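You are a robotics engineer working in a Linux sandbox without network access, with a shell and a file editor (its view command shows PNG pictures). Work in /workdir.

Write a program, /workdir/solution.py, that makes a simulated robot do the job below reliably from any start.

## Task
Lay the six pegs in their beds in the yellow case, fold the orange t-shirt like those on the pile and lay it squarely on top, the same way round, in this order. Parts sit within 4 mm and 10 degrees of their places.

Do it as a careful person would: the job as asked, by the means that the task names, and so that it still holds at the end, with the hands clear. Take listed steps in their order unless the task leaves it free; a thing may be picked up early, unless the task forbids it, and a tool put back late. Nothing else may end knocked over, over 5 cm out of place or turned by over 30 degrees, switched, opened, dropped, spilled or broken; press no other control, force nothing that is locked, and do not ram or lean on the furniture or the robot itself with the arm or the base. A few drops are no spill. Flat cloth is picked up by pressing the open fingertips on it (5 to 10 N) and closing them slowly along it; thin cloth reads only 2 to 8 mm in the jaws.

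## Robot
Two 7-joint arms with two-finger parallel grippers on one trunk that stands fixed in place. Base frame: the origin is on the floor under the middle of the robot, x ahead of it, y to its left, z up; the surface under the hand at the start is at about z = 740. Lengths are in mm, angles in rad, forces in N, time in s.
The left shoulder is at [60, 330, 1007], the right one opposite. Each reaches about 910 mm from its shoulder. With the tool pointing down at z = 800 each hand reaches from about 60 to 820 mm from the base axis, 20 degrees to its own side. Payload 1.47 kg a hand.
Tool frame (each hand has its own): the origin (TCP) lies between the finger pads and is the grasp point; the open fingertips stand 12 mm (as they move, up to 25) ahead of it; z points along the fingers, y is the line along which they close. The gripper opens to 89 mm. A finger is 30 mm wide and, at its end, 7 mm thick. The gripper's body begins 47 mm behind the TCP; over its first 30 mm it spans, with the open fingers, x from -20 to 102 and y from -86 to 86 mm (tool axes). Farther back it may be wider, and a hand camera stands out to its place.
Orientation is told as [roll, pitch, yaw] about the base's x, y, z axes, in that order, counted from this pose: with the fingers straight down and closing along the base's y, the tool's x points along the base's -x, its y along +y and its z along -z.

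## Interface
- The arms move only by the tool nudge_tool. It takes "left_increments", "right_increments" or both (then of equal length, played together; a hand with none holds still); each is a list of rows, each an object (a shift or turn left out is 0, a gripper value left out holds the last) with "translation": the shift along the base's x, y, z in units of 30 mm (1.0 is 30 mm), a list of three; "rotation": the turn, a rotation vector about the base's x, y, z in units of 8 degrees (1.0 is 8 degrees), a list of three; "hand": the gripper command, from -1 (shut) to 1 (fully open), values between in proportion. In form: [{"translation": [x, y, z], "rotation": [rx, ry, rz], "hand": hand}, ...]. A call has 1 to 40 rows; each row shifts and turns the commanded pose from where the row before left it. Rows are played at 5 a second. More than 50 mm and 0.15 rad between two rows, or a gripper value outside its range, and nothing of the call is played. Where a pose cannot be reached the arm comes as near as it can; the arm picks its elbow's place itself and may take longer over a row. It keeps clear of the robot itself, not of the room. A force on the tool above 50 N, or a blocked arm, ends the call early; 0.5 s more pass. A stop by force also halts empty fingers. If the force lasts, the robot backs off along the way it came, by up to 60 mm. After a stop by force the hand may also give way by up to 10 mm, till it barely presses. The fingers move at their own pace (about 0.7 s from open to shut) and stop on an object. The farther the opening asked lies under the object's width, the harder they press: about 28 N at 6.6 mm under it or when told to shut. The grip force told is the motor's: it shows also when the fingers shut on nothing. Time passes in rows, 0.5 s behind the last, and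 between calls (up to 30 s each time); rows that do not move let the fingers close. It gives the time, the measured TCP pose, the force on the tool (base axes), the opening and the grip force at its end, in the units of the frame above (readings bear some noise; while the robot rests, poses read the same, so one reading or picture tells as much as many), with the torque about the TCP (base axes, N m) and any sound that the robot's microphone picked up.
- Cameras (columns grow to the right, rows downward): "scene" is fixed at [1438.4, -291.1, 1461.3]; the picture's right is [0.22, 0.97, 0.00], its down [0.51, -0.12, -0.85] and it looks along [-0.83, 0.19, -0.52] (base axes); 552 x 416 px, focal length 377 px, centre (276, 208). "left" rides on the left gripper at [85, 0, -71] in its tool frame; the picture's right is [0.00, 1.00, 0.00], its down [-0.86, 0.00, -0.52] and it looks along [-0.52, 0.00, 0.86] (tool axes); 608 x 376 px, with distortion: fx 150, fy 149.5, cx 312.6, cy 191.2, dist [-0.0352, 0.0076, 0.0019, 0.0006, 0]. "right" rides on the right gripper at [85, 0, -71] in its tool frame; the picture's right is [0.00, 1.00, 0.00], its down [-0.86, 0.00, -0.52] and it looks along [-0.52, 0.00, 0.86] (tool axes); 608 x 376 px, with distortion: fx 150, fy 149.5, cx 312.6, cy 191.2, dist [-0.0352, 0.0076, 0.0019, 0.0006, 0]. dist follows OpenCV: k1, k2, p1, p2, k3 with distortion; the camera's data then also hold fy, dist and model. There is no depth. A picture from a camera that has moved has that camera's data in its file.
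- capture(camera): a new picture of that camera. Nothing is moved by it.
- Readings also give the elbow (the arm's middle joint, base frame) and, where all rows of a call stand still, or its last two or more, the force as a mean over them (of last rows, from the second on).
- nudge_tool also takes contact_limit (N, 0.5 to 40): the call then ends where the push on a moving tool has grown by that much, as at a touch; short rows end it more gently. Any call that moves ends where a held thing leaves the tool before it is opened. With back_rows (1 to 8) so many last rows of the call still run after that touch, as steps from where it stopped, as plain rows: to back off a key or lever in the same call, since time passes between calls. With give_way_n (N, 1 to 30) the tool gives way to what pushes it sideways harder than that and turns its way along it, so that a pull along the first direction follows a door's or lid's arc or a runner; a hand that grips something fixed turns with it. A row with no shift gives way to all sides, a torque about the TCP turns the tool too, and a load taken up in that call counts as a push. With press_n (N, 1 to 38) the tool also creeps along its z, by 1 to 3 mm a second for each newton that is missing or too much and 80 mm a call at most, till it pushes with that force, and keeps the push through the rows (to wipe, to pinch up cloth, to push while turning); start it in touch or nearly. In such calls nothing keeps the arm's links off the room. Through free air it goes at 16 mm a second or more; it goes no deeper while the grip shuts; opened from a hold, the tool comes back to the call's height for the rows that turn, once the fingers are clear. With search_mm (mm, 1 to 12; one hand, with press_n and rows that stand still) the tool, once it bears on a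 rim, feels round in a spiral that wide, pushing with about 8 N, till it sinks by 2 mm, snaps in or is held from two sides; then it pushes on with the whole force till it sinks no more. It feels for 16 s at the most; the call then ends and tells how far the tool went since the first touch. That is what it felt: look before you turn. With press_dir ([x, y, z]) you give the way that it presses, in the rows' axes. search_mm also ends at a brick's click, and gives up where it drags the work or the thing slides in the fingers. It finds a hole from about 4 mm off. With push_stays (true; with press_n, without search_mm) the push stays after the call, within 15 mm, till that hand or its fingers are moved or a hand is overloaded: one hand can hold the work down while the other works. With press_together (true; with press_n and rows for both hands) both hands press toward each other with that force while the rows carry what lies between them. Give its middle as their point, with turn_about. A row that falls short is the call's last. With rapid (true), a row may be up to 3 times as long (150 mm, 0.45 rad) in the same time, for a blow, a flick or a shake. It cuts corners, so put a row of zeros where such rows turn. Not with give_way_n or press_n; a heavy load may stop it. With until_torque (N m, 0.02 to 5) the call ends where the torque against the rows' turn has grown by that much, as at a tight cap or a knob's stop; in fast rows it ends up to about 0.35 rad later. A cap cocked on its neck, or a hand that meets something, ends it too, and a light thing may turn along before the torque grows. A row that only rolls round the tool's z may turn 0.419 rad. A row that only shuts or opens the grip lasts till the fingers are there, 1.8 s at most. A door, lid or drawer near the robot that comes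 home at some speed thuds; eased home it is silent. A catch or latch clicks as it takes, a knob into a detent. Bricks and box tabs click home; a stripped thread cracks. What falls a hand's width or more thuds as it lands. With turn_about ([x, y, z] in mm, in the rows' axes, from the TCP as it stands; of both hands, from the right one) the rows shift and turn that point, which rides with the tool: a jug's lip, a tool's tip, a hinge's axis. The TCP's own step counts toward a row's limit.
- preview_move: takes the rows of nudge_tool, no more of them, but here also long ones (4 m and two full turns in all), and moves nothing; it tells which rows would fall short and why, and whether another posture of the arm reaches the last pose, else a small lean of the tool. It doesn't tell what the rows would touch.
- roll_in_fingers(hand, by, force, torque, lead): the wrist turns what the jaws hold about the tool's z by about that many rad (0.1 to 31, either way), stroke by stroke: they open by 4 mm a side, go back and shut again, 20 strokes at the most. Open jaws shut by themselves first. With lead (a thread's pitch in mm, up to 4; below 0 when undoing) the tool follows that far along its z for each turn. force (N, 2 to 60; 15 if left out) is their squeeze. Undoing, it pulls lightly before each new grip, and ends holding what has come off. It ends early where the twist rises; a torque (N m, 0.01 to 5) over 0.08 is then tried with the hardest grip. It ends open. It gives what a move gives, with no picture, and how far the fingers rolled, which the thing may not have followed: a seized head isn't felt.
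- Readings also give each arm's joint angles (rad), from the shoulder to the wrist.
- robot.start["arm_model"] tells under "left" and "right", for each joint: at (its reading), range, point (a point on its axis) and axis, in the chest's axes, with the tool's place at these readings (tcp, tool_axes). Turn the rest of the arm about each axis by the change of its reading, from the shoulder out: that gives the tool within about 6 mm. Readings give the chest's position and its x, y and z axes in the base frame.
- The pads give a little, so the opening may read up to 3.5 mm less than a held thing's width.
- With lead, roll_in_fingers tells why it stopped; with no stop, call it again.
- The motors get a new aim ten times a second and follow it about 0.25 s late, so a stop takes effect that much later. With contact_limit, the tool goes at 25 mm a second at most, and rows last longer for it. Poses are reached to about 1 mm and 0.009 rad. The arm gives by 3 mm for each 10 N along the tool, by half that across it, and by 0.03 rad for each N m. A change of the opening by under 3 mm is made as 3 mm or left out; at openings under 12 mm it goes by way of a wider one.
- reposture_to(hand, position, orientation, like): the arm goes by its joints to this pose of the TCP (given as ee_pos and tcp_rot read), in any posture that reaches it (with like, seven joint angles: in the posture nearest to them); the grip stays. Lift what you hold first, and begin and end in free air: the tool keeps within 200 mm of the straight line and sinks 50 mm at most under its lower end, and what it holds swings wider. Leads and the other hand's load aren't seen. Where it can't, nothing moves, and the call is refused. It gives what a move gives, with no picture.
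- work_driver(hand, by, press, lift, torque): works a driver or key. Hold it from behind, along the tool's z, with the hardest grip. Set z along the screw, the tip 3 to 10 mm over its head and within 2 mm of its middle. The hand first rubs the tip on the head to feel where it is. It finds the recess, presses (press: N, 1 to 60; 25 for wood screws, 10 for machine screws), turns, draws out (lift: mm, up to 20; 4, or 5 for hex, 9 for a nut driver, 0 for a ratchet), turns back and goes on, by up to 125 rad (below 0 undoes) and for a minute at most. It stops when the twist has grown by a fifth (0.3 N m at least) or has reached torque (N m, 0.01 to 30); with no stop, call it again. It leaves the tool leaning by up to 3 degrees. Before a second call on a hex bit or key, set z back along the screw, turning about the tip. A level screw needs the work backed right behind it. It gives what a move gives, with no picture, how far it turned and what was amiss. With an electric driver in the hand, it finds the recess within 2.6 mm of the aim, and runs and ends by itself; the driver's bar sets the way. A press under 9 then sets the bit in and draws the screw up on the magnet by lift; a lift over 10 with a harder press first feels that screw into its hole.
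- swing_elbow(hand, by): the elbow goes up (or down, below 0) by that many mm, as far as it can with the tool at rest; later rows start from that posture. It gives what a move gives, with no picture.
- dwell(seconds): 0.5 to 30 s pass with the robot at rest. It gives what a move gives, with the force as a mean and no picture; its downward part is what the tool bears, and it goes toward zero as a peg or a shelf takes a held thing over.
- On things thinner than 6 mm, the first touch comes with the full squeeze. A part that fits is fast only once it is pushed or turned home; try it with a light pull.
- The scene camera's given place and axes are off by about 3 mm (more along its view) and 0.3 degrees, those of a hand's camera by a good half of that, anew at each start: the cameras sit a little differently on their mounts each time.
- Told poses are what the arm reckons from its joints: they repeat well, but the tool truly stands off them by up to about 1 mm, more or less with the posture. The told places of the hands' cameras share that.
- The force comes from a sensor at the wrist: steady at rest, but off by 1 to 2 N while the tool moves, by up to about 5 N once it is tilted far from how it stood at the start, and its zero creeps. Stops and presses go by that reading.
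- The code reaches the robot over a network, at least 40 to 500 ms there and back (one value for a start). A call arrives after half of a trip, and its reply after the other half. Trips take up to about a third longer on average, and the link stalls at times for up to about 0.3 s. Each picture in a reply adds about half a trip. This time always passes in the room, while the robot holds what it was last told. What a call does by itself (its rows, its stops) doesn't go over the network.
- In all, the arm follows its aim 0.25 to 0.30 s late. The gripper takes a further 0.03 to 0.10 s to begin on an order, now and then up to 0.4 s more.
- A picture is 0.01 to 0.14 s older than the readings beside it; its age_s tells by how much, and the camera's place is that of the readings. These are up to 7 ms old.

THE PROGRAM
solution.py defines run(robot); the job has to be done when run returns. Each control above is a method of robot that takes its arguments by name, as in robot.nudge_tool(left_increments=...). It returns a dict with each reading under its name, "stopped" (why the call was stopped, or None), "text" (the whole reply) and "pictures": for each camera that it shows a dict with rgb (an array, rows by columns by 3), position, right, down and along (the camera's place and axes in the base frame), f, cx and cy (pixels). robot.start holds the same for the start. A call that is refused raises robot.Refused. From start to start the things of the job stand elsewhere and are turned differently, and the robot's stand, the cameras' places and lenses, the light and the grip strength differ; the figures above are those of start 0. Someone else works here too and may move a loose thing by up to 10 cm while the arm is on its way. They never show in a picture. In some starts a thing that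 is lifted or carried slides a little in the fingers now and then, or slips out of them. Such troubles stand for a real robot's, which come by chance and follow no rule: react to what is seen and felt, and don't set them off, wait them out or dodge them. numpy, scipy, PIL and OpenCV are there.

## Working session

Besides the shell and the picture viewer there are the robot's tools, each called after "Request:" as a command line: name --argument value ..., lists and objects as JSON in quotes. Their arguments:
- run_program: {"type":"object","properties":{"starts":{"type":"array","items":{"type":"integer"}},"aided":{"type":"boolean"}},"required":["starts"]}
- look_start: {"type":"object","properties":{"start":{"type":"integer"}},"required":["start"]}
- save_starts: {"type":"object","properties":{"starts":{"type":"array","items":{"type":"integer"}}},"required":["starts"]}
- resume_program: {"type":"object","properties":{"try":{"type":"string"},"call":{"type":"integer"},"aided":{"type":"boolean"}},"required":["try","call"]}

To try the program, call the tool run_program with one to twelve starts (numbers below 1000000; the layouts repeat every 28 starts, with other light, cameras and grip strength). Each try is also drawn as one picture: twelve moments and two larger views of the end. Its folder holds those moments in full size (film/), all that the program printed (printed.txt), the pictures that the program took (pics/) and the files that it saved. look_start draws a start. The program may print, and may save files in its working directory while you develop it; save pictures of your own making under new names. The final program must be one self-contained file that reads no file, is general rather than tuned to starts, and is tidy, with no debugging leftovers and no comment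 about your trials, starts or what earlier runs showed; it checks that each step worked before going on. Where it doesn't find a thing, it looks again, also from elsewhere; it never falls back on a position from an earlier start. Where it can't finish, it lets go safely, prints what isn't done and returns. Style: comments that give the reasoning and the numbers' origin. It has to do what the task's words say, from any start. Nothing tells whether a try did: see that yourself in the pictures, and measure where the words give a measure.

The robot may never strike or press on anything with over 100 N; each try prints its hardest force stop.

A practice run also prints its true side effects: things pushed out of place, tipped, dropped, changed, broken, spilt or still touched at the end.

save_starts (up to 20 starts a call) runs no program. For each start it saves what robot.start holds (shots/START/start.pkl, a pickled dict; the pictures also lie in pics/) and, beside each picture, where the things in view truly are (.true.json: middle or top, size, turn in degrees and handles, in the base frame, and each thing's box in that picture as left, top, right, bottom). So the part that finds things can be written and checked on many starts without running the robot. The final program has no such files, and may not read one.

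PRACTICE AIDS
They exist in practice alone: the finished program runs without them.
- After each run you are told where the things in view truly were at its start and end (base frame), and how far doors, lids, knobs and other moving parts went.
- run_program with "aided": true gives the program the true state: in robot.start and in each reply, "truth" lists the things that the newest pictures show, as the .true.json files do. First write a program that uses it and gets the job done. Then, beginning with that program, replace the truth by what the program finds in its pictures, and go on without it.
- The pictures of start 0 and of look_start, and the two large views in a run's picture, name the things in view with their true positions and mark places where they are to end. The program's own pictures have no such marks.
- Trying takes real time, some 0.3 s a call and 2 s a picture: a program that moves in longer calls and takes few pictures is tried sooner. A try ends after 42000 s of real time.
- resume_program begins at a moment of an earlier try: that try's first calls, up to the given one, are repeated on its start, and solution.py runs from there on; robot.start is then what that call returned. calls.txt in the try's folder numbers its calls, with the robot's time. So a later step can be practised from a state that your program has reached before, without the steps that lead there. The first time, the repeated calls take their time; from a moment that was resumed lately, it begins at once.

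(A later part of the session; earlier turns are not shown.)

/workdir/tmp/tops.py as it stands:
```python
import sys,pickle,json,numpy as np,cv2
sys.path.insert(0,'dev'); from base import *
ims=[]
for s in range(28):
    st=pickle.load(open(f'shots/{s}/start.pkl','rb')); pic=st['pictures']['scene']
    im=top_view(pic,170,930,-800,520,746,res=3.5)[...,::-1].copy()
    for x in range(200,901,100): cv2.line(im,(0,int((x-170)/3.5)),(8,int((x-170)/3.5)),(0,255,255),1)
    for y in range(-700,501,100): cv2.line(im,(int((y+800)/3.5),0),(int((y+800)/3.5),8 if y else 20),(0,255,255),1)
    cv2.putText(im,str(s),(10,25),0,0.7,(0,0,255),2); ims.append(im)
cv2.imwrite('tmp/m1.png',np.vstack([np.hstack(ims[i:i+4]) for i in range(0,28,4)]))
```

Request:
run_program --starts '[3,5,7,9,11,13,14,15,16,18,20,21]' --aided true

```text
start 3: the program ran to its end; ended at 1444 s after 610 calls; force stops 0; side effects: none; picture: runs/030_start3/film.png
truly, at the start (base frame, mm): yellow peg case middle [512.0, 140.0, 747.0], turned 6.0 degrees; blue storm peg middle [686.0, 151.0, 752.0], turned 95.0 degrees; blue storm peg middle [687.0, 246.0, 752.0], turned 82.0 degrees; blue storm peg middle [730.0, 151.0, 752.0], turned -87.0 degrees; blue storm peg middle [731.0, 245.0, 752.0], turned -97.0 degrees; blue storm peg middle [774.0, 150.0, 752.0], turned 93.0 degrees; blue storm peg middle [775.0, 244.0, 752.0], turned 84.0 degrees; orange t-shirt middle [417.0, -474.0, 778.0], its own corners (two of the hem, then the upper outer ends) [[514.0, -444.0, 747.0], [422.0, -439.0, 745.0], [349.0, -401.0, 748.0], [450.0, -570.0, 745.0]], the middle of its top edge [322.0, -514.0, 755.0], 23% lying open; laundry soap bar middle [530.0, 690.0, 875.0], turned -160.0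 degrees; small white clothes basket middle [415.0, -485.0, 785.0], turned 89.0 degrees
truly, at the end (base frame, mm): yellow peg case middle [512.0, 140.0, 747.0], turned 6.0 degrees; blue storm peg middle [553.0, 187.0, 759.0], turned -175.0 degrees; blue storm peg middle [465.0, 180.0, 759.0], turned -174.0 degrees; blue storm peg middle [468.0, 135.0, 759.0], turned 5.0 degrees; blue storm peg middle [556.0, 143.0, 759.0], turned 5.0 degrees; blue storm peg middle [560.0, 101.0, 759.0], turned -174.0 degrees; blue storm peg middle [473.0, 93.0, 759.0], turned -174.0 degrees; orange t-shirt middle [692.0, -530.0, 801.0], its own corners (two of the hem, then the upper outer ends) [[627.0, -579.0, 795.0], [633.0, -517.0, 800.0], [670.0, -499.0, 804.0], [662.0, -566.0, 795.0]], the middle of its top edge [590.0, -533.0, 782.0], 30% lying open; small white clothes basket middle [416.0, -479.0, 785.0], turned 90.0 degrees; folded blue t-shirt middle [696.0, -531.0, 776.0], turned 90.0 degrees; folded green t-shirt middle [691.0, -527.0, 756.0], turned 88.0 degrees; t-shirt pile board middle [691.0, -529.0, 743.0], turned 89.0 degrees; peg tray middle [731.0, 198.0, 746.0], turned 89.0 degrees
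truly, parts that move: kitchen scale tare button slides from 0 (shut) to 2 (open) mm: -0 at the start, -0 to -0 on the way, -0 at the end; blue mailer front wall turns from 90 (shut) to 0 (open) degrees: 0 at the start, 0 to 0 on the way, 0 at the end; blue mailer right front ear turns from 90 (shut) to 0 (open) degrees: -0 at the start, -0 to -0 on the way, -0 at the end; blue mailer left front ear turns from 90 (shut) to 0 (open) degrees: -0 at the start, -0 to -0 on the way, -0 at the end
Trying again: the fingers came down on something beside the peg
Trying again: the shirt lies face up
Trying again: the shirt has not come to lie as it should
Trying again: forced
Done.

start 5: the program ran to its end; ended at 1609 s after 622 calls; force stops 1, the hardest at 50 N; side effects: none; picture: runs/030_start5/film.png
truly, at the start (base frame, mm): yellow peg case middle [507.0, 304.0, 747.0], turned 149.0 degrees; blue storm peg middle [694.0, 250.0, 752.0], turned 96.0 degrees; blue storm peg middle [694.0, 345.0, 752.0], turned 83.0 degrees; blue storm peg middle [738.0, 250.0, 752.0], turned -86.0 degrees; blue storm peg middle [738.0, 345.0, 752.0], turned -96.0 degrees; blue storm peg middle [782.0, 250.0, 752.0], turned 94.0 degrees; blue storm peg middle [782.0, 345.0, 752.0], turned 85.0 degrees; orange t-shirt middle [435.0, -404.0, 778.0], its own corners (two of the hem, then the upper outer ends) [[530.0, -368.0, 747.0], [438.0, -368.0, 745.0], [364.0, -334.0, 748.0], [473.0, -498.0, 745.0]], the middle of its top edge [342.0, -448.0, 755.0], 23% lying open; small white clothes basket middle [434.0, -414.0, 785.0], turned 92.0 degrees; peg tray middle [738.0, 298.0, 746.0], turned 90.0 degrees
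truly, at the end (base frame, mm): yellow peg case middle [507.0, 304.0, 747.0], turned 149.0 degrees; blue storm peg middle [470.0, 326.0, 759.0], turned 148.0 degrees; blue storm peg middle [493.0, 366.0, 759.0], turned 149.0 degrees; blue storm peg middle [568.0, 320.0, 759.0], turned -31.0 degrees; blue storm peg middle [447.0, 289.0, 759.0], turned -31.0 degrees; blue storm peg middle [545.0, 282.0, 759.0], turned 149.0 degrees; blue storm peg middle [522.0, 244.0, 759.0], turned 149.0 degrees; orange t-shirt middle [712.0, -407.0, 799.0], its own corners (two of the hem, then the upper outer ends) [[619.0, -451.0, 796.0], [640.0, -356.0, 796.0], [656.0, -352.0, 799.0], [711.0, -460.0, 796.0]], the middle of its top edge [615.0, -413.0, 791.0], 29% lying open; small white clothes basket middle [434.0, -417.0, 785.0], turned 92.0 degrees; folded blue t-shirt middle [709.0, -410.0, 776.0], turned 90.0 degrees; folded green t-shirt middle [705.0, -406.0, 756.0], turned 89.0 degrees; t-shirt pile board middle [704.0, -408.0, 743.0], turned 89.0 degrees; peg tray middle [738.0, 298.0, 746.0], turned 90.0 degrees
truly, parts that move: kitchen scale tare button slides from 0 (shut) to 2 (open) mm: -0 at the start, -0 to -0 on the way, -0 at the end; blue mailer front wall turns from 90 (shut) to 0 (open) degrees: 0 at the start, 0 to 0 on the way, 0 at the end
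Trying again: the shirt lies face up
Trying again: the shirt has not come to lie as it should
Trying again: the shirt lies face up
Trying again: forced
Trying again: the shirt lies face up
Done.

start 7: the program ran to its end; ended at 1215 s after 551 calls; force stops 0; side effects: none; picture: runs/030_start7/film.png
truly, at the start (base frame, mm): yellow peg case middle [500.0, 186.0, 747.0], turned -40.0 degrees; blue storm peg middle [691.0, 178.0, 752.0], turned 96.0 degrees; blue storm peg middle [691.0, 272.0, 752.0], turned 83.0 degrees; blue storm peg middle [735.0, 178.0, 752.0], turned -86.0 degrees; blue storm peg middle [735.0, 272.0, 752.0], turned -96.0 degrees; blue storm peg middle [779.0, 178.0, 752.0], turned 94.0 degrees; blue storm peg middle [779.0, 272.0, 752.0], turned 85.0 degrees; orange t-shirt middle [425.0, -480.0, 778.0], its own corners (two of the hem, then the upper outer ends) [[522.0, -451.0, 747.0], [431.0, -445.0, 745.0], [359.0, -406.0, 748.0], [456.0, -576.0, 745.0]], the middle of its top edge [329.0, -518.0, 755.0], 23% lying open; laundry soap bar middle [530.0, 690.0, 875.0], turned -160.0 degrees
truly, at the end (base frame, mm): yellow peg case middle [500.0, 186.0, 747.0], turned -40.0 degrees; blue storm peg middle [495.0, 248.0, 759.0], turned 141.0 degrees; blue storm peg middle [466.0, 214.0, 759.0], turned 140.0 degrees; blue storm peg middle [562.0, 191.0, 759.0], turned -40.0 degrees; blue storm peg middle [438.0, 181.0, 759.0], turned -40.0 degrees; blue storm peg middle [534.0, 157.0, 759.0], turned 140.0 degrees; blue storm peg middle [505.0, 123.0, 759.0], turned 140.0 degrees; orange t-shirt middle [680.0, -220.0, 771.0], its own corners (two of the hem, then the upper outer ends) [[592.0, -199.0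, 744.0], [677.0, -104.0, 797.0], [638.0, -184.0, 793.0], [642.0, -265.0, 741.0]], the middle of its top edge [590.0, -286.0, 742.0], 36% lying open; folded blue t-shirt middle [697.0, -73.0, 776.0], turned 92.0 degrees; folded green t-shirt middle [693.0, -75.0, 756.0], turned 91.0 degrees; t-shirt pile board middle [689.0, -82.0, 743.0], turned 90.0 degrees; peg tray middle [735.0, 225.0, 746.0], turned 90.0 degrees
Trying again: the shirt lies face up
Trying again: forced
Giving up: the pile's board is not in view
Not done: putting things back

start 9: the program ran to its end; ended at 1541 s after 735 calls; force stops 0; side effects: none; picture: runs/030_start9/film.png
truly, at the start (base frame, mm): yellow peg case middle [533.0, 225.0, 747.0], turned 100.0 degrees; blue storm peg middle [679.0, 220.0, 752.0], turned 97.0 degrees; blue storm peg middle [677.0, 314.0, 752.0], turned 84.0 degrees; blue storm peg middle [723.0, 221.0, 752.0], turned -85.0 degrees; blue storm peg middle [721.0, 315.0, 752.0], turned -95.0 degrees; blue storm peg middle [767.0, 222.0, 752.0], turned 95.0 degrees; blue storm peg middle [765.0, 316.0, 752.0], turned 86.0 degrees; orange t-shirt middle [431.0, -450.0, 778.0], its own corners (two of the hem, then the upper outer ends) [[528.0, -418.0, 747.0], [436.0, -414.0, 745.0], [363.0, -377.0, 748.0], [466.0, -545.0, 745.0]], the middle of its top edge [337.0, -490.0, 755.0], 23% lying open; laundry soap bar middle [530.0, 740.0, 875.0], turned -160.0 degrees; small white clothes basket middle [430.0, -460.0, 785.0], turned 90.0 degrees
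truly, at the end (base frame, mm): yellow peg case middle [533.0, 225.0, 747.0], turned 100.0 degrees; blue storm peg middle [525.0, 270.0, 759.0], turned 101.0 degrees; blue storm peg middle [569.0, 275.0, 759.0], turned 100.0 degrees; blue storm peg middle [584.0, 190.0, 759.0], turned -80.0 degrees; blue storm peg middle [482.0, 260.0, 759.0], turned -80.0 degrees; blue storm peg middle [498.0, 175.0, 759.0], turned 100.0 degrees; blue storm peg middle [540.0, 182.0, 759.0], turned 100.0 degrees; orange t-shirt middle [700.0, -509.0, 799.0], its own corners (two of the hem, then the upper outer ends) [[619.0, -566.0, 797.0], [621.0, -488.0, 797.0], [656.0, -478.0, 795.0], [662.0, -527.0, 795.0]], the middle of its top edge [609.0, -504.0, 794.0], 29% lying open; small white clothes basket middle [429.0, -457.0, 785.0], turned 90.0 degrees; folded blue t-shirt middle [699.0, -511.0, 776.0], turned 92.0 degrees; folded green t-shirt middle [694.0, -507.0, 756.0], turned 90.0 degrees; t-shirt pile board middle [694.0, -508.0, 743.0], turned 91.0 degrees; peg tray middle [722.0, 268.0, 746.0], turned 91.0 degrees
truly, parts that move: kitchen scale tare button slides from 0 (shut) to 2 (open) mm: -0 at the start, -0 to -0 on the way, -0 at the end; blue mailer front wall turns from 90 (shut) to 0 (open) degrees: 0 at the start, 0 to 0 on the way, 0 at the end; blue mailer right front ear turns from 90 (shut) to 0 (open) degrees: -0 at the start, -0 to -0 on the way, -0 at the end; blue mailer left front ear turns from 90 (shut) to 0 (open) degrees: -0 at the start, -0 to -0 on the way, -0 at the end
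Trying again: the shirt lies face up
Trying again: the shirt has not come to lie as it should
Trying again: the shirt has not come to lie as it should
Trying again: the shirt has not come to lie as it should
Trying again: the shirt has not come to lie as it should
Trying again: the shirt has not come to lie as it should
Trying again: forced
Done.

start 11: the program ran to its end; ended at 993 s after 459 calls; force stops 0; side effects: none; picture: runs/030_start11/film.png
truly, at the start (base frame, mm): yellow peg case middle [482.0, 301.0, 747.0], turned -132.0 degrees; blue storm peg middle [672.0, 264.0, 752.0], turned 94.0 degrees; blue storm peg middle [675.0, 358.0, 752.0], turned 81.0 degrees; blue storm peg middle [716.0, 262.0, 752.0], turned -88.0 degrees; blue storm peg middle [719.0, 357.0, 752.0], turned -98.0 degrees; blue storm peg middle [760.0, 261.0, 752.0], turned 92.0 degrees; blue storm peg middle [763.0, 355.0, 752.0], turned 83.0 degrees; orange t-shirt middle [435.0, -404.0, 778.0], its own corners (two of the hem, then the upper outer ends) [[531.0, -371.0, 747.0], [439.0, -369.0, 745.0], [365.0, -333.0, 748.0], [470.0, -499.0, 745.0]], the middle of its top edge [341.0, -446.0, 755.0], 23% lying open; laundry soap bar middle [530.0, 790.0, 875.0], turned -160.0 degrees
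truly, at the end (base frame, mm): yellow peg case middle [482.0, 301.0, 747.0], turned -132.0 degrees; blue storm peg middle [511.0, 333.0, 759.0], turned 48.0 degrees; blue storm peg middle [479.0, 363.0, 759.0], turned 48.0 degrees; blue storm peg middle [545.0, 304.0, 759.0], turned -132.0 degrees; blue storm peg middle [420.0, 297.0, 759.0], turned -133.0 degrees; blue storm peg middle [485.0, 239.0, 759.0], turned 48.0 degrees; blue storm peg middle [452.0, 269.0, 759.0], turned 48.0 degrees; orange t-shirt middle [709.0, -419.0, 799.0], its own corners (two of the hem, then the upper outer ends) [[643.0, -454.0, 798.0], [649.0, -367.0, 801.0], [655.0, -407.0, 796.0], [668.0, -442.0, 806.0]], the middle of its top edge [614.0, -419.0, 787.0], 29% lying open; small white clothes basket middle [430.0, -409.0, 785.0], turned 90.0 degrees; folded blue t-shirt middle [713.0, -424.0, 776.0], turned 94.0 degrees; folded green t-shirt middle [708.0, -422.0, 756.0], turned 92.0 degrees; t-shirt pile board middle [708.0, -422.0, 743.0], turned 93.0 degrees; peg tray middle [719.0, 310.0, 746.0], turned 88.0 degrees
truly, parts that move: kitchen scale tare button slides from 0 (shut) to 2 (open) mm: -0 at the start, -0 to -0 on the way, -0 at the end
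Trying again: the peg is not in the fingers
Trying again: the peg is not in the fingers
Trying again: the shirt lies face up
Trying again: the shirt has not come to lie as it should
Trying again: the shirt lies face up
Done.

start 13: the program ran to its end; ended at 752 s after 371 calls; force stops 0; side effects: none; picture: runs/030_start13/film.png
truly, at the start (base frame, mm): yellow peg case middle [503.0, 307.0, 747.0], turned 81.0 degrees; blue storm peg middle [692.0, 268.0, 752.0], turned 94.0 degrees; blue storm peg middle [696.0, 362.0, 752.0], turned 81.0 degrees; blue storm peg middle [736.0, 266.0, 752.0], turned -88.0 degrees; blue storm peg middle [740.0, 360.0, 752.0], turned -98.0 degrees; blue storm peg middle [780.0, 265.0, 752.0], turned 92.0 degrees; blue storm peg middle [784.0, 359.0, 752.0], turned 83.0 degrees; orange t-shirt middle [419.0, -368.0, 778.0], its own corners (two of the hem, then the upper outer ends) [[519.0, -347.0, 747.0], [428.0, -333.0, 745.0], [359.0, -288.0, 748.0], [442.0, -466.0, 745.0]], the middle of its top edge [321.0, -397.0, 755.0], 23% lying open; small white clothes basket middle [416.0, -378.0, 785.0], turned 83.0 degrees; peg tray middle [738.0, 313.0, 746.0], turned 88.0 degrees
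truly, at the end (base frame, mm): yellow peg case middle [503.0, 307.0, 747.0], turned 81.0 degrees; blue storm peg middle [466.0, 357.0, 759.0], turned 81.0 degrees; blue storm peg middle [510.0, 350.0, 759.0], turned 82.0 degrees; blue storm peg middle [553.0, 344.0, 759.0], turned -99.0 degrees; blue storm peg middle [453.0, 270.0, 759.0], turned -99.0 degrees; blue storm peg middle [541.0, 256.0, 759.0], turned 82.0 degrees; blue storm peg middle [496.0, 263.0, 759.0], turned 82.0 degrees; orange t-shirt middle [718.0, -413.0, 799.0], its own corners (two of the hem, then the upper outer ends) [[653.0, -471.0, 792.0], [664.0, -376.0, 794.0], [668.0, -393.0, 788.0], [670.0, -441.0, 792.0]], the middle of its top edge [612.0, -409.0, 786.0], 32% lying open; small white clothes basket middle [426.0, -372.0, 785.0], turned 90.0 degrees; folded blue t-shirt middle [714.0, -415.0, 776.0], turned 91.0 degrees; folded green t-shirt middle [710.0, -411.0, 756.0], turned 90.0 degrees; t-shirt pile board middle [709.0, -412.0, 743.0], turned 90.0 degrees; peg tray middle [739.0, 313.0, 746.0], turned 88.0 degrees
truly, parts that move: blue mailer right front ear turns from 90 (shut) to 0 (open) degrees: -0 at the start, -0 to -0 on the way, -0 at the end; blue mailer front wall turns from 90 (shut) to 0 (open) degrees: 0 at the start, 0 to 0 on the way, 0 at the end; blue mailer left front ear turns from 90 (shut) to 0 (open) degrees: -0 at the start, -0 to -0 on the way, -0 at the end
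Trying again: the peg is not in the fingers
Trying again: the shirt lies face up
Done.

start 14: the program ran to its end; ended at 808 s after 366 calls; force stops 0; side effects: none; picture: runs/030_start14/film.png
truly, at the start (base frame, mm): yellow peg case middle [488.0, 273.0, 747.0], turned -40.0 degrees; blue storm peg middle [676.0, 255.0, 752.0], turned 102.0 degrees; blue storm peg middle [666.0, 349.0, 752.0], turned 89.0 degrees; blue storm peg middle [720.0, 259.0, 752.0], turned -80.0 degrees; blue storm peg middle [710.0, 353.0, 752.0], turned -90.0 degrees; blue storm peg middle [763.0, 264.0, 752.0], turned 100.0 degrees; blue storm peg middle [754.0, 357.0, 752.0], turned 91.0 degrees; orange t-shirt middle [424.0, -399.0, 778.0], its own corners (two of the hem, then the upper outer ends) [[521.0, -367.0, 747.0], [429.0, -363.0, 745.0], [356.0, -326.0, 748.0], [458.0, -494.0, 745.0]], the middle of its top edge [330.0, -439.0, 755.0], 23% lying open; peg tray middle [715.0, 306.0, 746.0], turned 96.0 degrees
truly, at the end (base frame, mm): yellow peg case middle [488.0, 273.0, 747.0], turned -40.0 degrees; blue storm peg middle [454.0, 301.0, 759.0], turned 141.0 degrees; blue storm peg middle [482.0, 336.0, 759.0], turned 140.0 degrees; blue storm peg middle [426.0, 268.0, 759.0], turned -41.0 degrees; blue storm peg middle [550.0, 280.0, 759.0], turned -40.0 degrees; blue storm peg middle [494.0, 212.0, 759.0], turned 140.0 degrees; blue storm peg middle [521.0, 245.0, 759.0], turned 141.0 degrees; orange t-shirt middle [715.0, -425.0, 800.0], its own corners (two of the hem, then the upper outer ends) [[663.0, -454.0, 800.0], [660.0, -395.0, 803.0], [666.0, -400.0, 800.0], [695.0, -450.0, 797.0]], the middle of its top edge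 [617.0, -429.0, 788.0], 28% lying open; small white clothes basket middle [423.0, -402.0, 785.0], turned 90.0 degrees; folded blue t-shirt middle [714.0, -426.0, 776.0], turned 97.0 degrees; folded green t-shirt middle [710.0, -426.0, 756.0], turned 96.0 degrees; peg tray middle [715.0, 306.0, 746.0], turned 96.0 degrees; t-shirt pile board middle [709.0, -424.0, 743.0], turned 97.0 degrees
truly, parts that move: blue mailer front wall turns from 90 (shut) to 0 (open) degrees: 0 at the start, 0 to 0 on the way, 0 at the end; blue mailer right front ear turns from 90 (shut) to 0 (open) degrees: -0 at the start, -0 to -0 on the way, -0 at the end; blue mailer left front ear turns from 90 (shut) to 0 (open) degrees: -0 at the start, -0 to -0 on the way, -0 at the end
Trying again: the shirt lies face up
Done.

start 15: the program ran to its end; ended at 908 s after 454 calls; force stops 0; side effects: none; picture: runs/030_start15/film.png
truly, at the start (base frame, mm): yellow peg case middle [467.0, 143.0, 747.0], turned -58.0 degrees; blue storm peg middle [625.0, 122.0, 752.0], turned 97.0 degrees; blue storm peg middle [623.0, 217.0, 752.0], turned 84.0 degrees; blue storm peg middle [669.0, 123.0, 752.0], turned -85.0 degrees; blue storm peg middle [667.0, 217.0, 752.0], turned -95.0 degrees; blue storm peg middle [713.0, 124.0, 752.0], turned 95.0 degrees; blue storm peg middle [711.0, 218.0, 752.0], turned 86.0 degrees; orange t-shirt middle [375.0, -562.0, 778.0], its own corners (two of the hem, then the upper outer ends) [[471.0, -528.0, 747.0], [379.0, -527.0, 745.0], [305.0, -492.0, 748.0], [411.0, -657.0, 745.0]], the middle of its top edge [281.0, -605.0, 755.0], 23% lying open; laundry soap bar middle [480.0, 640.0, 875.0], turned -160.0 degrees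; kitchen scale middle [710.0, 720.0, 869.0], turned 0.0 degrees; kitchen scale tare button middle [765.0, 634.0, 879.0], slid to -0.0 (shut 0.0, open 2.0)
truly, at the end (base frame, mm): yellow peg case middle [467.0, 143.0, 747.0], turned -58.0 degrees; blue storm peg middle [444.0, 179.0, 761.0], turned 122.0 degrees; blue storm peg middle [481.0, 204.0, 759.0], turned 122.0 degrees; blue storm peg middle [528.0, 129.0, 759.0], turned -58.0 degrees; blue storm peg middle [407.0, 157.0, 759.0], turned -59.0 degrees; blue storm peg middle [453.0, 83.0, 759.0], turned 123.0 degrees; blue storm peg middle [491.0, 105.0, 759.0], turned 123.0 degrees; orange t-shirt middle [642.0, -609.0, 800.0], its own corners (two of the hem, then the upper outer ends) [[568.0, -637.0, 796.0], [599.0, -596.0, 798.0], [624.0, -570.0, 795.0], [594.0, -615.0, 795.0]], the middle of its top edge [542.0, -599.0, 781.0], 29% lying open; small white clothes basket middle [371.0, -569.0, 785.0], turned 90.0 degrees; folded blue t-shirt middle [646.0, -607.0, 776.0], turned 89.0 degrees; folded green t-shirt middle [642.0, -603.0, 756.0], turned 88.0 degrees; t-shirt pile board middle [642.0, -604.0, 743.0], turned 89.0 degrees; peg tray middle [670.0, 170.0, 746.0], turned 91.0 degrees
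truly, parts that move: kitchen scale tare button slides from 0 (shut) to 2 (open) mm: -0 at the start, -0 to -0 on the way, -0 at the end; blue mailer front wall turns from 90 (shut) to 0 (open) degrees: 0 at the start, 0 to 0 on the way, 0 at the end; blue mailer right front ear turns from 90 (shut) to 0 (open) degrees: -0 at the start, -0 to -0 on the way, -0 at the end
Trying again: a corner of the shirt lies where no hand can take it
Trying again: the shirt lies face up
Trying again: the shirt has not come to lie as it should
Done.

start 16: the program ran to its end; ended at 811 s after 375 calls; force stops 0; side effects: none; picture: runs/030_start16/film.png
truly, at the start (base frame, mm): yellow peg case middle [492.0, 243.0, 747.0], turned 170.0 degrees; blue storm peg middle [678.0, 274.0, 752.0], turned 93.0 degrees; blue storm peg middle [683.0, 368.0, 752.0], turned 80.0 degrees; blue storm peg middle [722.0, 272.0, 752.0], turned -89.0 degrees; blue storm peg middle [727.0, 366.0, 752.0], turned -99.0 degrees; blue storm peg middle [766.0, 270.0, 752.0], turned 91.0 degrees; blue storm peg middle [771.0, 364.0, 752.0], turned 82.0 degrees; orange t-shirt middle [431.0, -400.0, 778.0], its own corners (two of the hem, then the upper outer ends) [[528.0, -368.0, 747.0], [436.0, -364.0, 745.0], [363.0, -327.0, 748.0], [466.0, -495.0, 745.0]], the middle of its top edge [337.0, -440.0, 755.0], 23% lying open; laundry soap bar middle [530.0, 790.0, 875.0], turned -160.0 degrees; small white clothes basket middle [430.0, -410.0, 785.0], turned 90.0 degrees
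truly, at the end (base frame, mm): yellow peg case middle [491.0, 244.0, 747.0], turned 170.0 degrees; blue storm peg middle [456.0, 294.0, 759.0], turned 170.0 degrees; blue storm peg middle [542.0, 279.0, 759.0], turned 169.0 degrees; blue storm peg middle [448.0, 251.0, 759.0], turned -11.0 degrees; blue storm peg middle [534.0, 235.0, 759.0], turned -10.0 degrees; blue storm peg middle [526.0, 192.0, 759.0], turned 170.0 degrees; blue storm peg middle [440.0, 209.0, 759.0], turned 170.0 degrees; orange t-shirt middle [691.0, -436.0, 800.0], its own corners (two of the hem, then the upper outer ends) [[620.0, -477.0, 797.0], [641.0, -404.0, 804.0], [649.0, -432.0, 791.0], [646.0, -475.0, 800.0]], the middle of its top edge [593.0, -430.0, 781.0], 28% lying open; small white clothes basket middle [431.0, -405.0, 785.0], turned 90.0 degrees; folded blue t-shirt middle [698.0, -433.0, 776.0], turned 87.0 degrees; folded green t-shirt middle [695.0, -428.0, 756.0], turned 86.0 degrees; t-shirt pile board middle [694.0, -429.0, 743.0], turned 86.0 degrees; peg tray middle [725.0, 319.0, 746.0], turned 87.0 degrees
truly, parts that move: blue mailer right front ear turns from 90 (shut) to 0 (open) degrees: -0 at the start, -0 to -0 on the way, -0 at the end
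Trying again: the peg is not in the fingers
Trying again: the shirt lies face up
Done.

start 18: the program ran to its end; ended at 1138 s after 507 calls; force stops 0; side effects: none; picture: runs/030_start18/film.png
truly, at the start (base frame, mm): yellow peg case middle [471.0, 186.0, 747.0], turned 18.0 degrees; blue storm peg middle [635.0, 222.0, 752.0], turned 92.0 degrees; blue storm peg middle [641.0, 316.0, 752.0], turned 79.0 degrees; blue storm peg middle [678.0, 219.0, 752.0], turned -90.0 degrees; blue storm peg middle [685.0, 313.0, 752.0], turned -100.0 degrees; blue storm peg middle [722.0, 216.0, 752.0], turned 90.0 degrees; blue storm peg middle [729.0, 310.0, 752.0], turned 81.0 degrees; orange t-shirt middle [372.0, -424.0, 778.0], its own corners (two of the hem, then the upper outer ends) [[470.0, -396.0, 747.0], [378.0, -389.0, 745.0], [307.0, -350.0, 748.0], [403.0, -521.0, 745.0]], the middle of its top edge [277.0, -462.0, 755.0], 23% lying open; peg tray middle [682.0, 266.0, 746.0], turned 86.0 degrees
truly, at the end (base frame, mm): yellow peg case middle [471.0, 186.0, 747.0], turned 18.0 degrees; blue storm peg middle [499.0, 242.0, 759.0], turned -162.0 degrees; blue storm peg middle [415.0, 213.0, 759.0], turned -162.0 degrees; blue storm peg middle [513.0, 199.0, 759.0], turned 17.0 degrees; blue storm peg middle [429.0, 172.0, 759.0], turned 17.0 degrees; blue storm peg middle [528.0, 158.0, 759.0], turned -161.0 degrees; blue storm peg middle [443.0, 131.0, 759.0], turned -162.0 degrees; orange t-shirt middle [640.0, -490.0, 802.0], its own corners (two of the hem, then the upper outer ends) [[584.0, -532.0, 800.0], [600.0, -453.0, 796.0], [603.0, -466.0, 788.0], [600.0, -495.0, 788.0]], the middle of its top edge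 [537.0, -497.0, 778.0], 29% lying open; small white clothes basket middle [374.0, -428.0, 785.0], turned 90.0 degrees; folded blue t-shirt middle [643.0, -486.0, 776.0], turned 92.0 degrees; folded green t-shirt middle [639.0, -482.0, 756.0], turned 90.0 degrees; t-shirt pile board middle [639.0, -487.0, 743.0], turned 90.0 degrees; peg tray middle [683.0, 266.0, 746.0], turned 86.0 degrees
truly, parts that move: blue mailer right front ear turns from 90 (shut) to 0 (open) degrees: -0 at the start, -0 to -0 on the way, -0 at the end
Trying again: the shirt lies face up
Trying again: the shirt has not come to lie as it should
Trying again: the shirt has not come to lie as it should
Trying again: the shirt lies face up
Done.

start 20: the program ran to its end; ended at 771 s after 384 calls; force stops 0; side effects: none; picture: runs/030_start20/film.png
truly, at the start (base frame, mm): yellow peg case middle [451.0, 238.0, 747.0], turned 42.0 degrees; blue storm peg middle [635.0, 217.0, 752.0], turned 91.0 degrees; blue storm peg middle [642.0, 311.0, 752.0], turned 78.0 degrees; blue storm peg middle [679.0, 213.0, 752.0], turned -91.0 degrees; blue storm peg middle [686.0, 307.0, 752.0], turned -101.0 degrees; blue storm peg middle [722.0, 210.0, 752.0], turned 89.0 degrees; blue storm peg middle [730.0, 304.0, 752.0], turned 80.0 degrees; orange t-shirt middle [383.0, -426.0, 778.0], its own corners (two of the hem, then the upper outer ends) [[480.0, -396.0, 747.0], [389.0, -390.0, 745.0], [316.0, -352.0, 748.0], [415.0, -522.0, 745.0]], the middle of its top edge [288.0, -464.0, 755.0], 23% lying open; peg tray middle [682.0, 260.0, 746.0], turned 85.0 degrees; small white clothes basket middle [381.0, -436.0, 785.0], turned 88.0 degrees
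truly, at the end (base frame, mm): yellow peg case middle [451.0, 238.0, 747.0], turned 42.0 degrees; blue storm peg middle [455.0, 301.0, 759.0], turned 42.0 degrees; blue storm peg middle [484.0, 267.0, 759.0], turned 41.0 degrees; blue storm peg middle [514.0, 235.0, 759.0], turned -138.0 degrees; blue storm peg middle [390.0, 242.0, 759.0], turned -139.0 degrees; blue storm peg middle [419.0, 209.0, 759.0], turned 41.0 degrees; blue storm peg middle [448.0, 176.0, 759.0], turned 42.0 degrees; orange t-shirt middle [650.0, -497.0, 799.0], its own corners (two of the hem, then the upper outer ends) [[591.0, -535.0, 794.0], [593.0, -461.0, 795.0], [598.0, -462.0, 796.0], [612.0, -508.0, 792.0]], the middle of its top edge [553.0, -498.0, 775.0], 29% lying open; small white clothes basket middle [385.0, -432.0, 785.0], turned 90.0 degrees; folded blue t-shirt middle [659.0, -498.0, 776.0], turned 90.0 degrees; folded green t-shirt middle [654.0, -493.0, 756.0], turned 88.0 degrees; t-shirt pile board middle [654.0, -495.0, 743.0], turned 89.0 degrees; peg tray middle [683.0, 260.0, 746.0], turned 85.0 degrees
truly, parts that move: kitchen scale tare button slides from 0 (shut) to 2 (open) mm: -0 at the start, -0 to -0 on the way, -0 at the end; blue mailer right front ear turns from 90 (shut) to 0 (open) degrees: -0 at the start, -0 to -0 on the way, -0 at the end; blue mailer front wall turns from 90 (shut) to 0 (open) degrees: 0 at the start, 0 to 0 on the way, 0 at the end; blue mailer left front ear turns from 90 (shut) to 0 (open) degrees: -0 at the start, -0 to -0 on the way, -0 at the end
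Trying again: the peg is not in the fingers
Trying again: the shirt lies face up
Done.

start 21: the program ran to its end; ended at 790 s after 393 calls; force stops 0; side effects: none; picture: runs/030_start21/film.png
truly, at the start (base frame, mm): yellow peg case middle [521.0, 130.0, 747.0], turned 44.0 degrees; blue storm peg middle [691.0, 128.0, 752.0], turned 96.0 degrees; blue storm peg middle [691.0, 222.0, 752.0], turned 83.0 degrees; blue storm peg middle [735.0, 128.0, 752.0], turned -86.0 degrees; blue storm peg middle [735.0, 222.0, 752.0], turned -96.0 degrees; blue storm peg middle [779.0, 128.0, 752.0], turned 94.0 degrees; blue storm peg middle [779.0, 222.0, 752.0], turned 85.0 degrees; orange t-shirt middle [422.0, -544.0, 778.0], its own corners (two of the hem, then the upper outer ends) [[521.0, -518.0, 747.0], [429.0, -509.0, 745.0], [358.0, -468.0, 748.0], [451.0, -641.0, 745.0]], the middle of its top edge [326.0, -579.0, 755.0], 23% lying open; laundry soap bar middle [530.0, 640.0, 875.0], turned -160.0 degrees; kitchen scale middle [760.0, 720.0, 869.0], turned 0.0 degrees; kitchen scale tare button middle [815.0, 634.0, 879.0], slid to -0.0 (shut 0.0, open 2.0)
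truly, at the end (base frame, mm): yellow peg case middle [521.0, 130.0, 747.0], turned 44.0 degrees; blue storm peg middle [553.0, 161.0, 759.0], turned 43.0 degrees; blue storm peg middle [522.0, 193.0, 759.0], turned 44.0 degrees; blue storm peg middle [459.0, 131.0, 759.0], turned -136.0 degrees; blue storm peg middle [584.0, 129.0, 759.0], turned -136.0 degrees; blue storm peg middle [490.0, 100.0, 759.0], turned 44.0 degrees; blue storm peg middle [521.0, 68.0, 759.0], turned 44.0 degrees; orange t-shirt middle [700.0, -604.0, 799.0], its own corners (two of the hem, then the upper outer ends) [[619.0, -668.0, 797.0], [619.0, -574.0, 802.0], [665.0, -548.0, 795.0], [679.0, -648.0, 791.0]], the middle of its top edge [606.0, -609.0, 793.0], 29% lying open; small white clothes basket middle [426.0, -549.0, 785.0], turned 90.0 degrees; folded blue t-shirt middle [699.0, -601.0, 776.0], turned 94.0 degrees; folded green t-shirt middle [694.0, -599.0, 756.0], turned 93.0 degrees; t-shirt pile board middle [694.0, -600.0, 743.0], turned 93.0 degrees; peg tray middle [736.0, 175.0, 746.0], turned 90.0 degrees
truly, parts that move: kitchen scale tare button slides from 0 (shut) to 2 (open) mm: -0 at the start, -0 to -0 on the way, -0 at the end; blue mailer right outer wall turns from 90 (shut) to 0 (open) degrees: 0 at the start, 0 to 0 on the way, 0 at the end; blue mailer right front ear turns from 90 (shut) to 0 (open) degrees: -0 at the start, -0 to -0 on the way, -0 at the end; blue mailer left outer wall turns from 90 (shut) to 0 (open) degrees: 0 at the start, 0 to 0 on the way, 0 at the end; blue mailer left front ear turns from 90 (shut) to 0 (open) degrees: -0 at the start, -0 to -0 on the way, -0 at the end; blue mailer front wall turns from 90 (shut) to 0 (open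) degrees: 0 at the start, 0 to 0 on the way, 0 at the end
Trying again: the shirt lies face up
Trying again: the shirt has not come to lie as it should
Done.
```

```bash
cd /workdir; for s in 3 5 7 9 11 13 14 15 16 18 20 21; do echo "== $s"; grep -E "RESULT|   package|SHORT|REFUSED|Traceback" runs/030_start$s/log.txt | sed -E "s/\{'name': 'orange t-shirt', //; s/'own_corners.*'neck'/neck/; s/\{'name': 'folded blue t-shirt', //; s/'size.*'yaw'/yaw/; s/, 'tilt.*//; s/\.0//g" | cut -c1-330; done; python3 dev/tops.py 030 tmp/a.png 12 3.6 1 25 3 5 7 9
```

```text
== 3
    SHORT left [562, 33, 1090] [-3, 0, -6]
    SHORT left [562, 33, 1090] [-2, 0, -7]
    SHORT right [335, -218, 757] [-3, 0, -6]
    SHORT right [681, -211, 734] [0, 0, -7]
   package [410.6, -164.1, 0.6] [195, 183] V0
   RESULT None [-7, 5, -1.5] [197, 190] 'centre': [703, -80, 799], 'corners': [[785, -174, 798], [799, -4, 795], [622, 21, 775], [602, -166, 805]], 'top_z': 821, neck: [605, -65, 787]} 'centre': [705, -87, 776], yaw: 91
    SHORT right [714, -383, 752] [4, 5, -7]
    SHORT right [718, -378, 930] [-4, -6, -9]
    SHORT right [675, -402, 734] [0, 1, -7]
    SHORT right [670, -211, 734] [0, 0, -7]
   package [402.2, -160, 1.5] [196, 173] V0
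   RESULT None [-10, 0.1, 1.4] [194, 183] 'centre': [691, -87, 801], 'corners': [[605, -181, 794], [783, -168, 799], [777, 1, 790], [587, 2, 789]], 'top_z': 824, neck: [590, -90, 782]} 'centre': [695, -87, 776], yaw: 91
    SHORT right [666, -383, 752] [4, 4, -8]
    SHORT right [670, -379, 930] [-6, -5, -8]
    SHORT right [675, -402, 734] [0, 0, -7]
== 5
    SHORT left [571, 154, 1090] [-2, 1, -6]
    SHORT right [682, -182, 734] [0, 0, -6]
   package [404.2, -30.4, 5] [183, 173] V1
   RESULT None [-6.8, 0.6, -0.3] [197, 173] 'centre': [706, -58, 799], 'corners': [[620, -145, 806], [797, -139, 800], [795, 28, 793], [602, 26, 795]], 'top_z': 820, neck: [608, -62, 786]} 'centre': [706, -60, 776], yaw: 91
    SHORT right [704, -383, 752] [3, 3, -7]
    SHORT right [707, -380, 930] [-3, -3, -8]
    SHORT right [684, -281, 734] [1, 1, -6]
    SHORT left [682, 132, 746] [-1, 0, 16]
    SHORT right [441, -211, 746] [0, 0, 18]
    SHORT left [571, 154, 1090] [-3, 1, -7]
    SHORT right [571, -211, 1090] [-3, -1, -5]
    SHORT right [678, -182, 734] [-1, 0, -6]
   package [413.9, -28.2, 1] [188, 170] V1
   RESULT None [-4.8, 4, -1.1] [192, 177] 'centre': [707, -56, 799], 'corners': [[791, -147, 801], [798, 20, 798], [613, 28, 810], [616, -141, 793]], 'top_z': 818, neck: [610, -62, 791]} 'centre': [704, -60, 776], yaw: 91
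    SHORT right [700, -383, 752] [4, 5, -7]
    SHORT right [704, -378, 930] [-3, -5, -8]
    SHORT right [684, -281, 734] [-1, 0, -6]
== 7
    SHORT right [671, -207, 734] [1, -1, -6]
   package [388.4, -150.2, 1.2] [196, 166] V0
   RESULT None [-6, -4.3, 2] [196, 177] 'centre': [694, -84, 801], 'corners': [[606, -183, 802], [780, -166, 800], [783, -2, 805], [596, -2, 799]], 'top_z': 824, neck: [597, -81, 787]} 'centre': [696, -84, 776], yaw: 92
    SHORT right [691, -383, 752] [4, 6, -6]
    SHORT right [695, -377, 930] [-4, -6, -8]
    SHORT right [663, -399, 734] [0, 2, -6]
   package [391, -146, 1.7] [191, 187] V0
   RESULT the shirt is not folded to the size of the pile [-2.1, -6.5, 3.9] [186, 198] 'centre': [699, -85, 799], 'corners': [[632, -199, 802], [791, -174, 803], [780, 11, 795], [600, -1, 813]], 'top_z': 821, neck: [605, -87, 791]} 'centre': [696, -84, 776], yaw: 91
    SHORT right [691, -383, 752] [3, 2, -11]
    SHORT right [694, -381, 930] [-2, -2, -9]
== 9
    SHORT left [561, 53, 1090] [-3, -4, -5]
    SHORT left [679, 53, 814] [2, 9, -4]
    SHORT right [679, -312, 812] [-2, -8, -3]
    SHORT right [561, -312, 1090] [-2, 4, -5]
    SHORT right [598, -66, 1270] [-2, 0, -6]
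    SHORT right [680, -192, 734] [-1, -1, -6]
   package [405.5, -139.6, -1.5] [183, 171] V1
   RESULT None [-9.6, -0.1, -2.6] [189, 184] 'centre': [702, -67, 799], 'corners': [[622, -164, 800], [791, -151, 796], [790, 14, 798], [613, 25, 803]], 'top_z': 816, neck: [610, -69, 787]} 'centre': [708, -69, 776], yaw: 91
    SHORT right [704, -383, 752] [3, 1, -7]
    SHORT right [707, -382, 930] [-4, -1, -9]
    SHORT right [669, -384, 734] [0, 1, -6]
    SHORT right [561, -312, 1090] [-4, 1, -5]
    SHORT right [675, -192, 734] [-1, 1, -6]
   package [401.7, -137, -4.1] [183, 171] V1
   RESULT None [-3.1, 0.7, -1.6] [189, 186] 'centre': [702, -66, 799], 'corners': [[789, -151, 802], [795, 17, 797], [625, 29, 792], [613, -152, 819]], 'top_z': 820, neck: [611, -59, 794]} 'centre': [700, -68, 776], yaw: 91
    SHORT right [696, -383, 752] [5, 7, -7]
    SHORT right [701, -376, 930] [-4, -6, -7]
    SHORT right [669, -384, 734] [1, 1, -6]
== 11
    SHORT right [564, -225, 1090] [-3, 1, -6]
    SHORT right [641, -80, 1270] [-1, 1, -6]
    SHORT left [564, 140, 1090] [-1, 0, -6]
    SHORT right [684, -182, 734] [0, -2, -6]
   package [404, -47.3, -0.7] [192, 169] V0
   RESULT None [-6, 1.6, -0.7] [191, 180] 'centre': [708, -55, 799], 'corners': [[791, -144, 799], [806, 18, 804], [617, 37, 795], [617, -148, 790]], 'top_z': 825, neck: [614, -50, 787]} 'centre': [711, -61, 776], yaw: 91
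    SHORT right [708, -383, 752] [5, 5, -7]
    SHORT right [712, -378, 930] [-6, -6, -10]
    SHORT right [675, -296, 734] [0, 2, -6]
== 13
    SHORT left [578, 148, 1090] [-3, 1, -6]
    SHORT right [689, -182, 734] [0, -1, -7]
   package [397.6, -38, 2.3] [201, 174] V1
   RESULT None [-3.3, -1.2, 1.3] [199, 184] 'centre': [715, -57, 800], 'corners': [[631, -161, 787], [801, -142, 807], [807, 28, 801], [610, 31, 788]], 'top_z': 822, neck: [609, -52, 786]} 'centre': [711, -59, 776], yaw: 91
    SHORT right [708, -383, 752] [4, 2, -7]
    SHORT right [713, -381, 930] [-4, -2, -8]
    SHORT right [689, -287, 734] [1, 3, -7]
== 14
    SHORT left [567, 133, 1090] [-2, 1, -6]
    SHORT right [687, -182, 734] [0, -2, -6]
   package [399.3, -51.6, 1.7] [191, 170] V0
   RESULT None [-4.6, -0.9, -1.2] [196, 172] 'centre': [711, -60, 800], 'corners': [[786, -146, 805], [808, 11, 804], [620, 25, 796], [612, -140, 802]], 'top_z': 821, neck: [613, -52, 788]} 'centre': [710, -61, 776], yaw: 91
    SHORT right [707, -383, 752] [4, 3, -7]
    SHORT right [712, -380, 930] [-4, -3, -9]
    SHORT right [670, -304, 734] [1, 4, -6]
== 15
    SHORT left [519, -100, 1165] [-3, 1, -6]
    SHORT left [280, -158, 757] [12, 0, 50]
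    SHORT right [291, -287, 757] [17, -2, 53]
    SHORT right [649, -287, 734] [0, -1, -7]
   package [339.5, -221.8, 0.8] [196, 172] V1
   RESULT None [-8.2, -3.2, 2.6] [193, 183] 'centre': [670, -167, 800], 'corners': [[583, -262, 793], [751, -254, 796], [761, -85, 805], [572, -77, 786]], 'top_z': 821, neck: [570, -158, 782]} 'centre': [674, -165, 776], yaw: 91
    SHORT right [658, -383, 752] [2, 2, -7]
    SHORT right [660, -381, 930] [-2, -3, -6]
    SHORT right [633, -477, 734] [0, 1, -7]
== 16
    SHORT left [558, 130, 1090] [-4, 1, -6]
    SHORT right [677, -182, 734] [1, -1, -7]
   package [394.2, -52.8, 2.4] [189, 167] V0
   RESULT None [-9.7, -3.6, 3.1] [188, 174] 'centre': [700, -63, 800], 'corners': [[612, -153, 796], [788, -145, 794], [788, 23, 802], [597, 20, 791]], 'top_z': 823, neck: [602, -63, 782]} 'centre': [707, -59, 776], yaw: 91
    SHORT right [703, -383, 752] [5, 6, -8]
    SHORT right [708, -377, 930] [-4, -6, -8]
    SHORT right [678, -304, 734] [1, 4, -7]
    SHORT right [678, -300, 930] [-1, -4, -4]
== 18
    SHORT left [627, 74, 815] [1, 8, -3]
    SHORT right [627, -293, 812] [-1, -6, -2]
    SHORT left [510, 74, 1090] [-2, 2, -6]
    SHORT right [624, -182, 734] [-1, -1, -6]
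   package [339.8, -108.7, 2.4] [199, 165] V1
   RESULT None [-10.5, -5, 2.2] [192, 176] 'centre': [644, -62, 802], 'corners': [[557, -158, 783], [736, -136, 806], [727, 22, 801], [545, 21, 777]], 'top_z': 825, neck: [541, -67, 778]} 'centre': [647, -59, 776], yaw: 90
    SHORT right [647, -383, 752] [3, 3, -7]
    SHORT right [650, -380, 930] [-5, -4, -8]
    SHORT right [621, -361, 734] [0, 1, -6]
== 20
    SHORT left [272, -55, 808] [1, 1, -26]
    SHORT right [282, -184, 809] [18, 1, -50]
    SHORT left [273, -54, 930] [0, 0, -117]
    SHORT right [300, -183, 930] [0, 0, -171]
    SHORT left [273, -54, 930] [0, -1, -94]
    SHORT right [300, -183, 930] [0, 0, -171]
    SHORT left [273, -55, 930] [0, 0, -75]
    SHORT right [300, -183, 930] [0, 0, -171]
    SHORT right [633, -182, 734] [-1, -1, -7]
   package [360.2, -119.1, 0.9] [195, 167] V0
   RESULT None [-14.8, -1.8, 2.6] [190, 176] 'centre': [649, -60, 799], 'corners': [[557, -153, 791], [736, -146, 794], [734, 21, 792], [545, 25, 790]], 'top_z': 821, neck: [552, -61, 775]} 'centre': [657, -60, 776], yaw: 90
    SHORT right [654, -383, 752] [3, 6, -7]
    SHORT right [658, -377, 930] [-3, -6, -8]
    SHORT right [635, -370, 734] [1, 3, -7]
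== 21
   package [409.5, -224.4, -4.8] [188, 174] V1
   RESULT None [-5.2, -3, -0.7] [188, 175] 'centre': [696, -161, 799], 'corners': [[613, -256, 780], [784, -240, 807], [780, -71, 798], [605, -75, 797]], 'top_z': 822, neck: [600, -160, 794]} 'centre': [695, -161, 776], yaw: 91
    SHORT right [695, -383, 752] [4, 6, -6]
    SHORT right [699, -377, 930] [-4, -6, -7]
```

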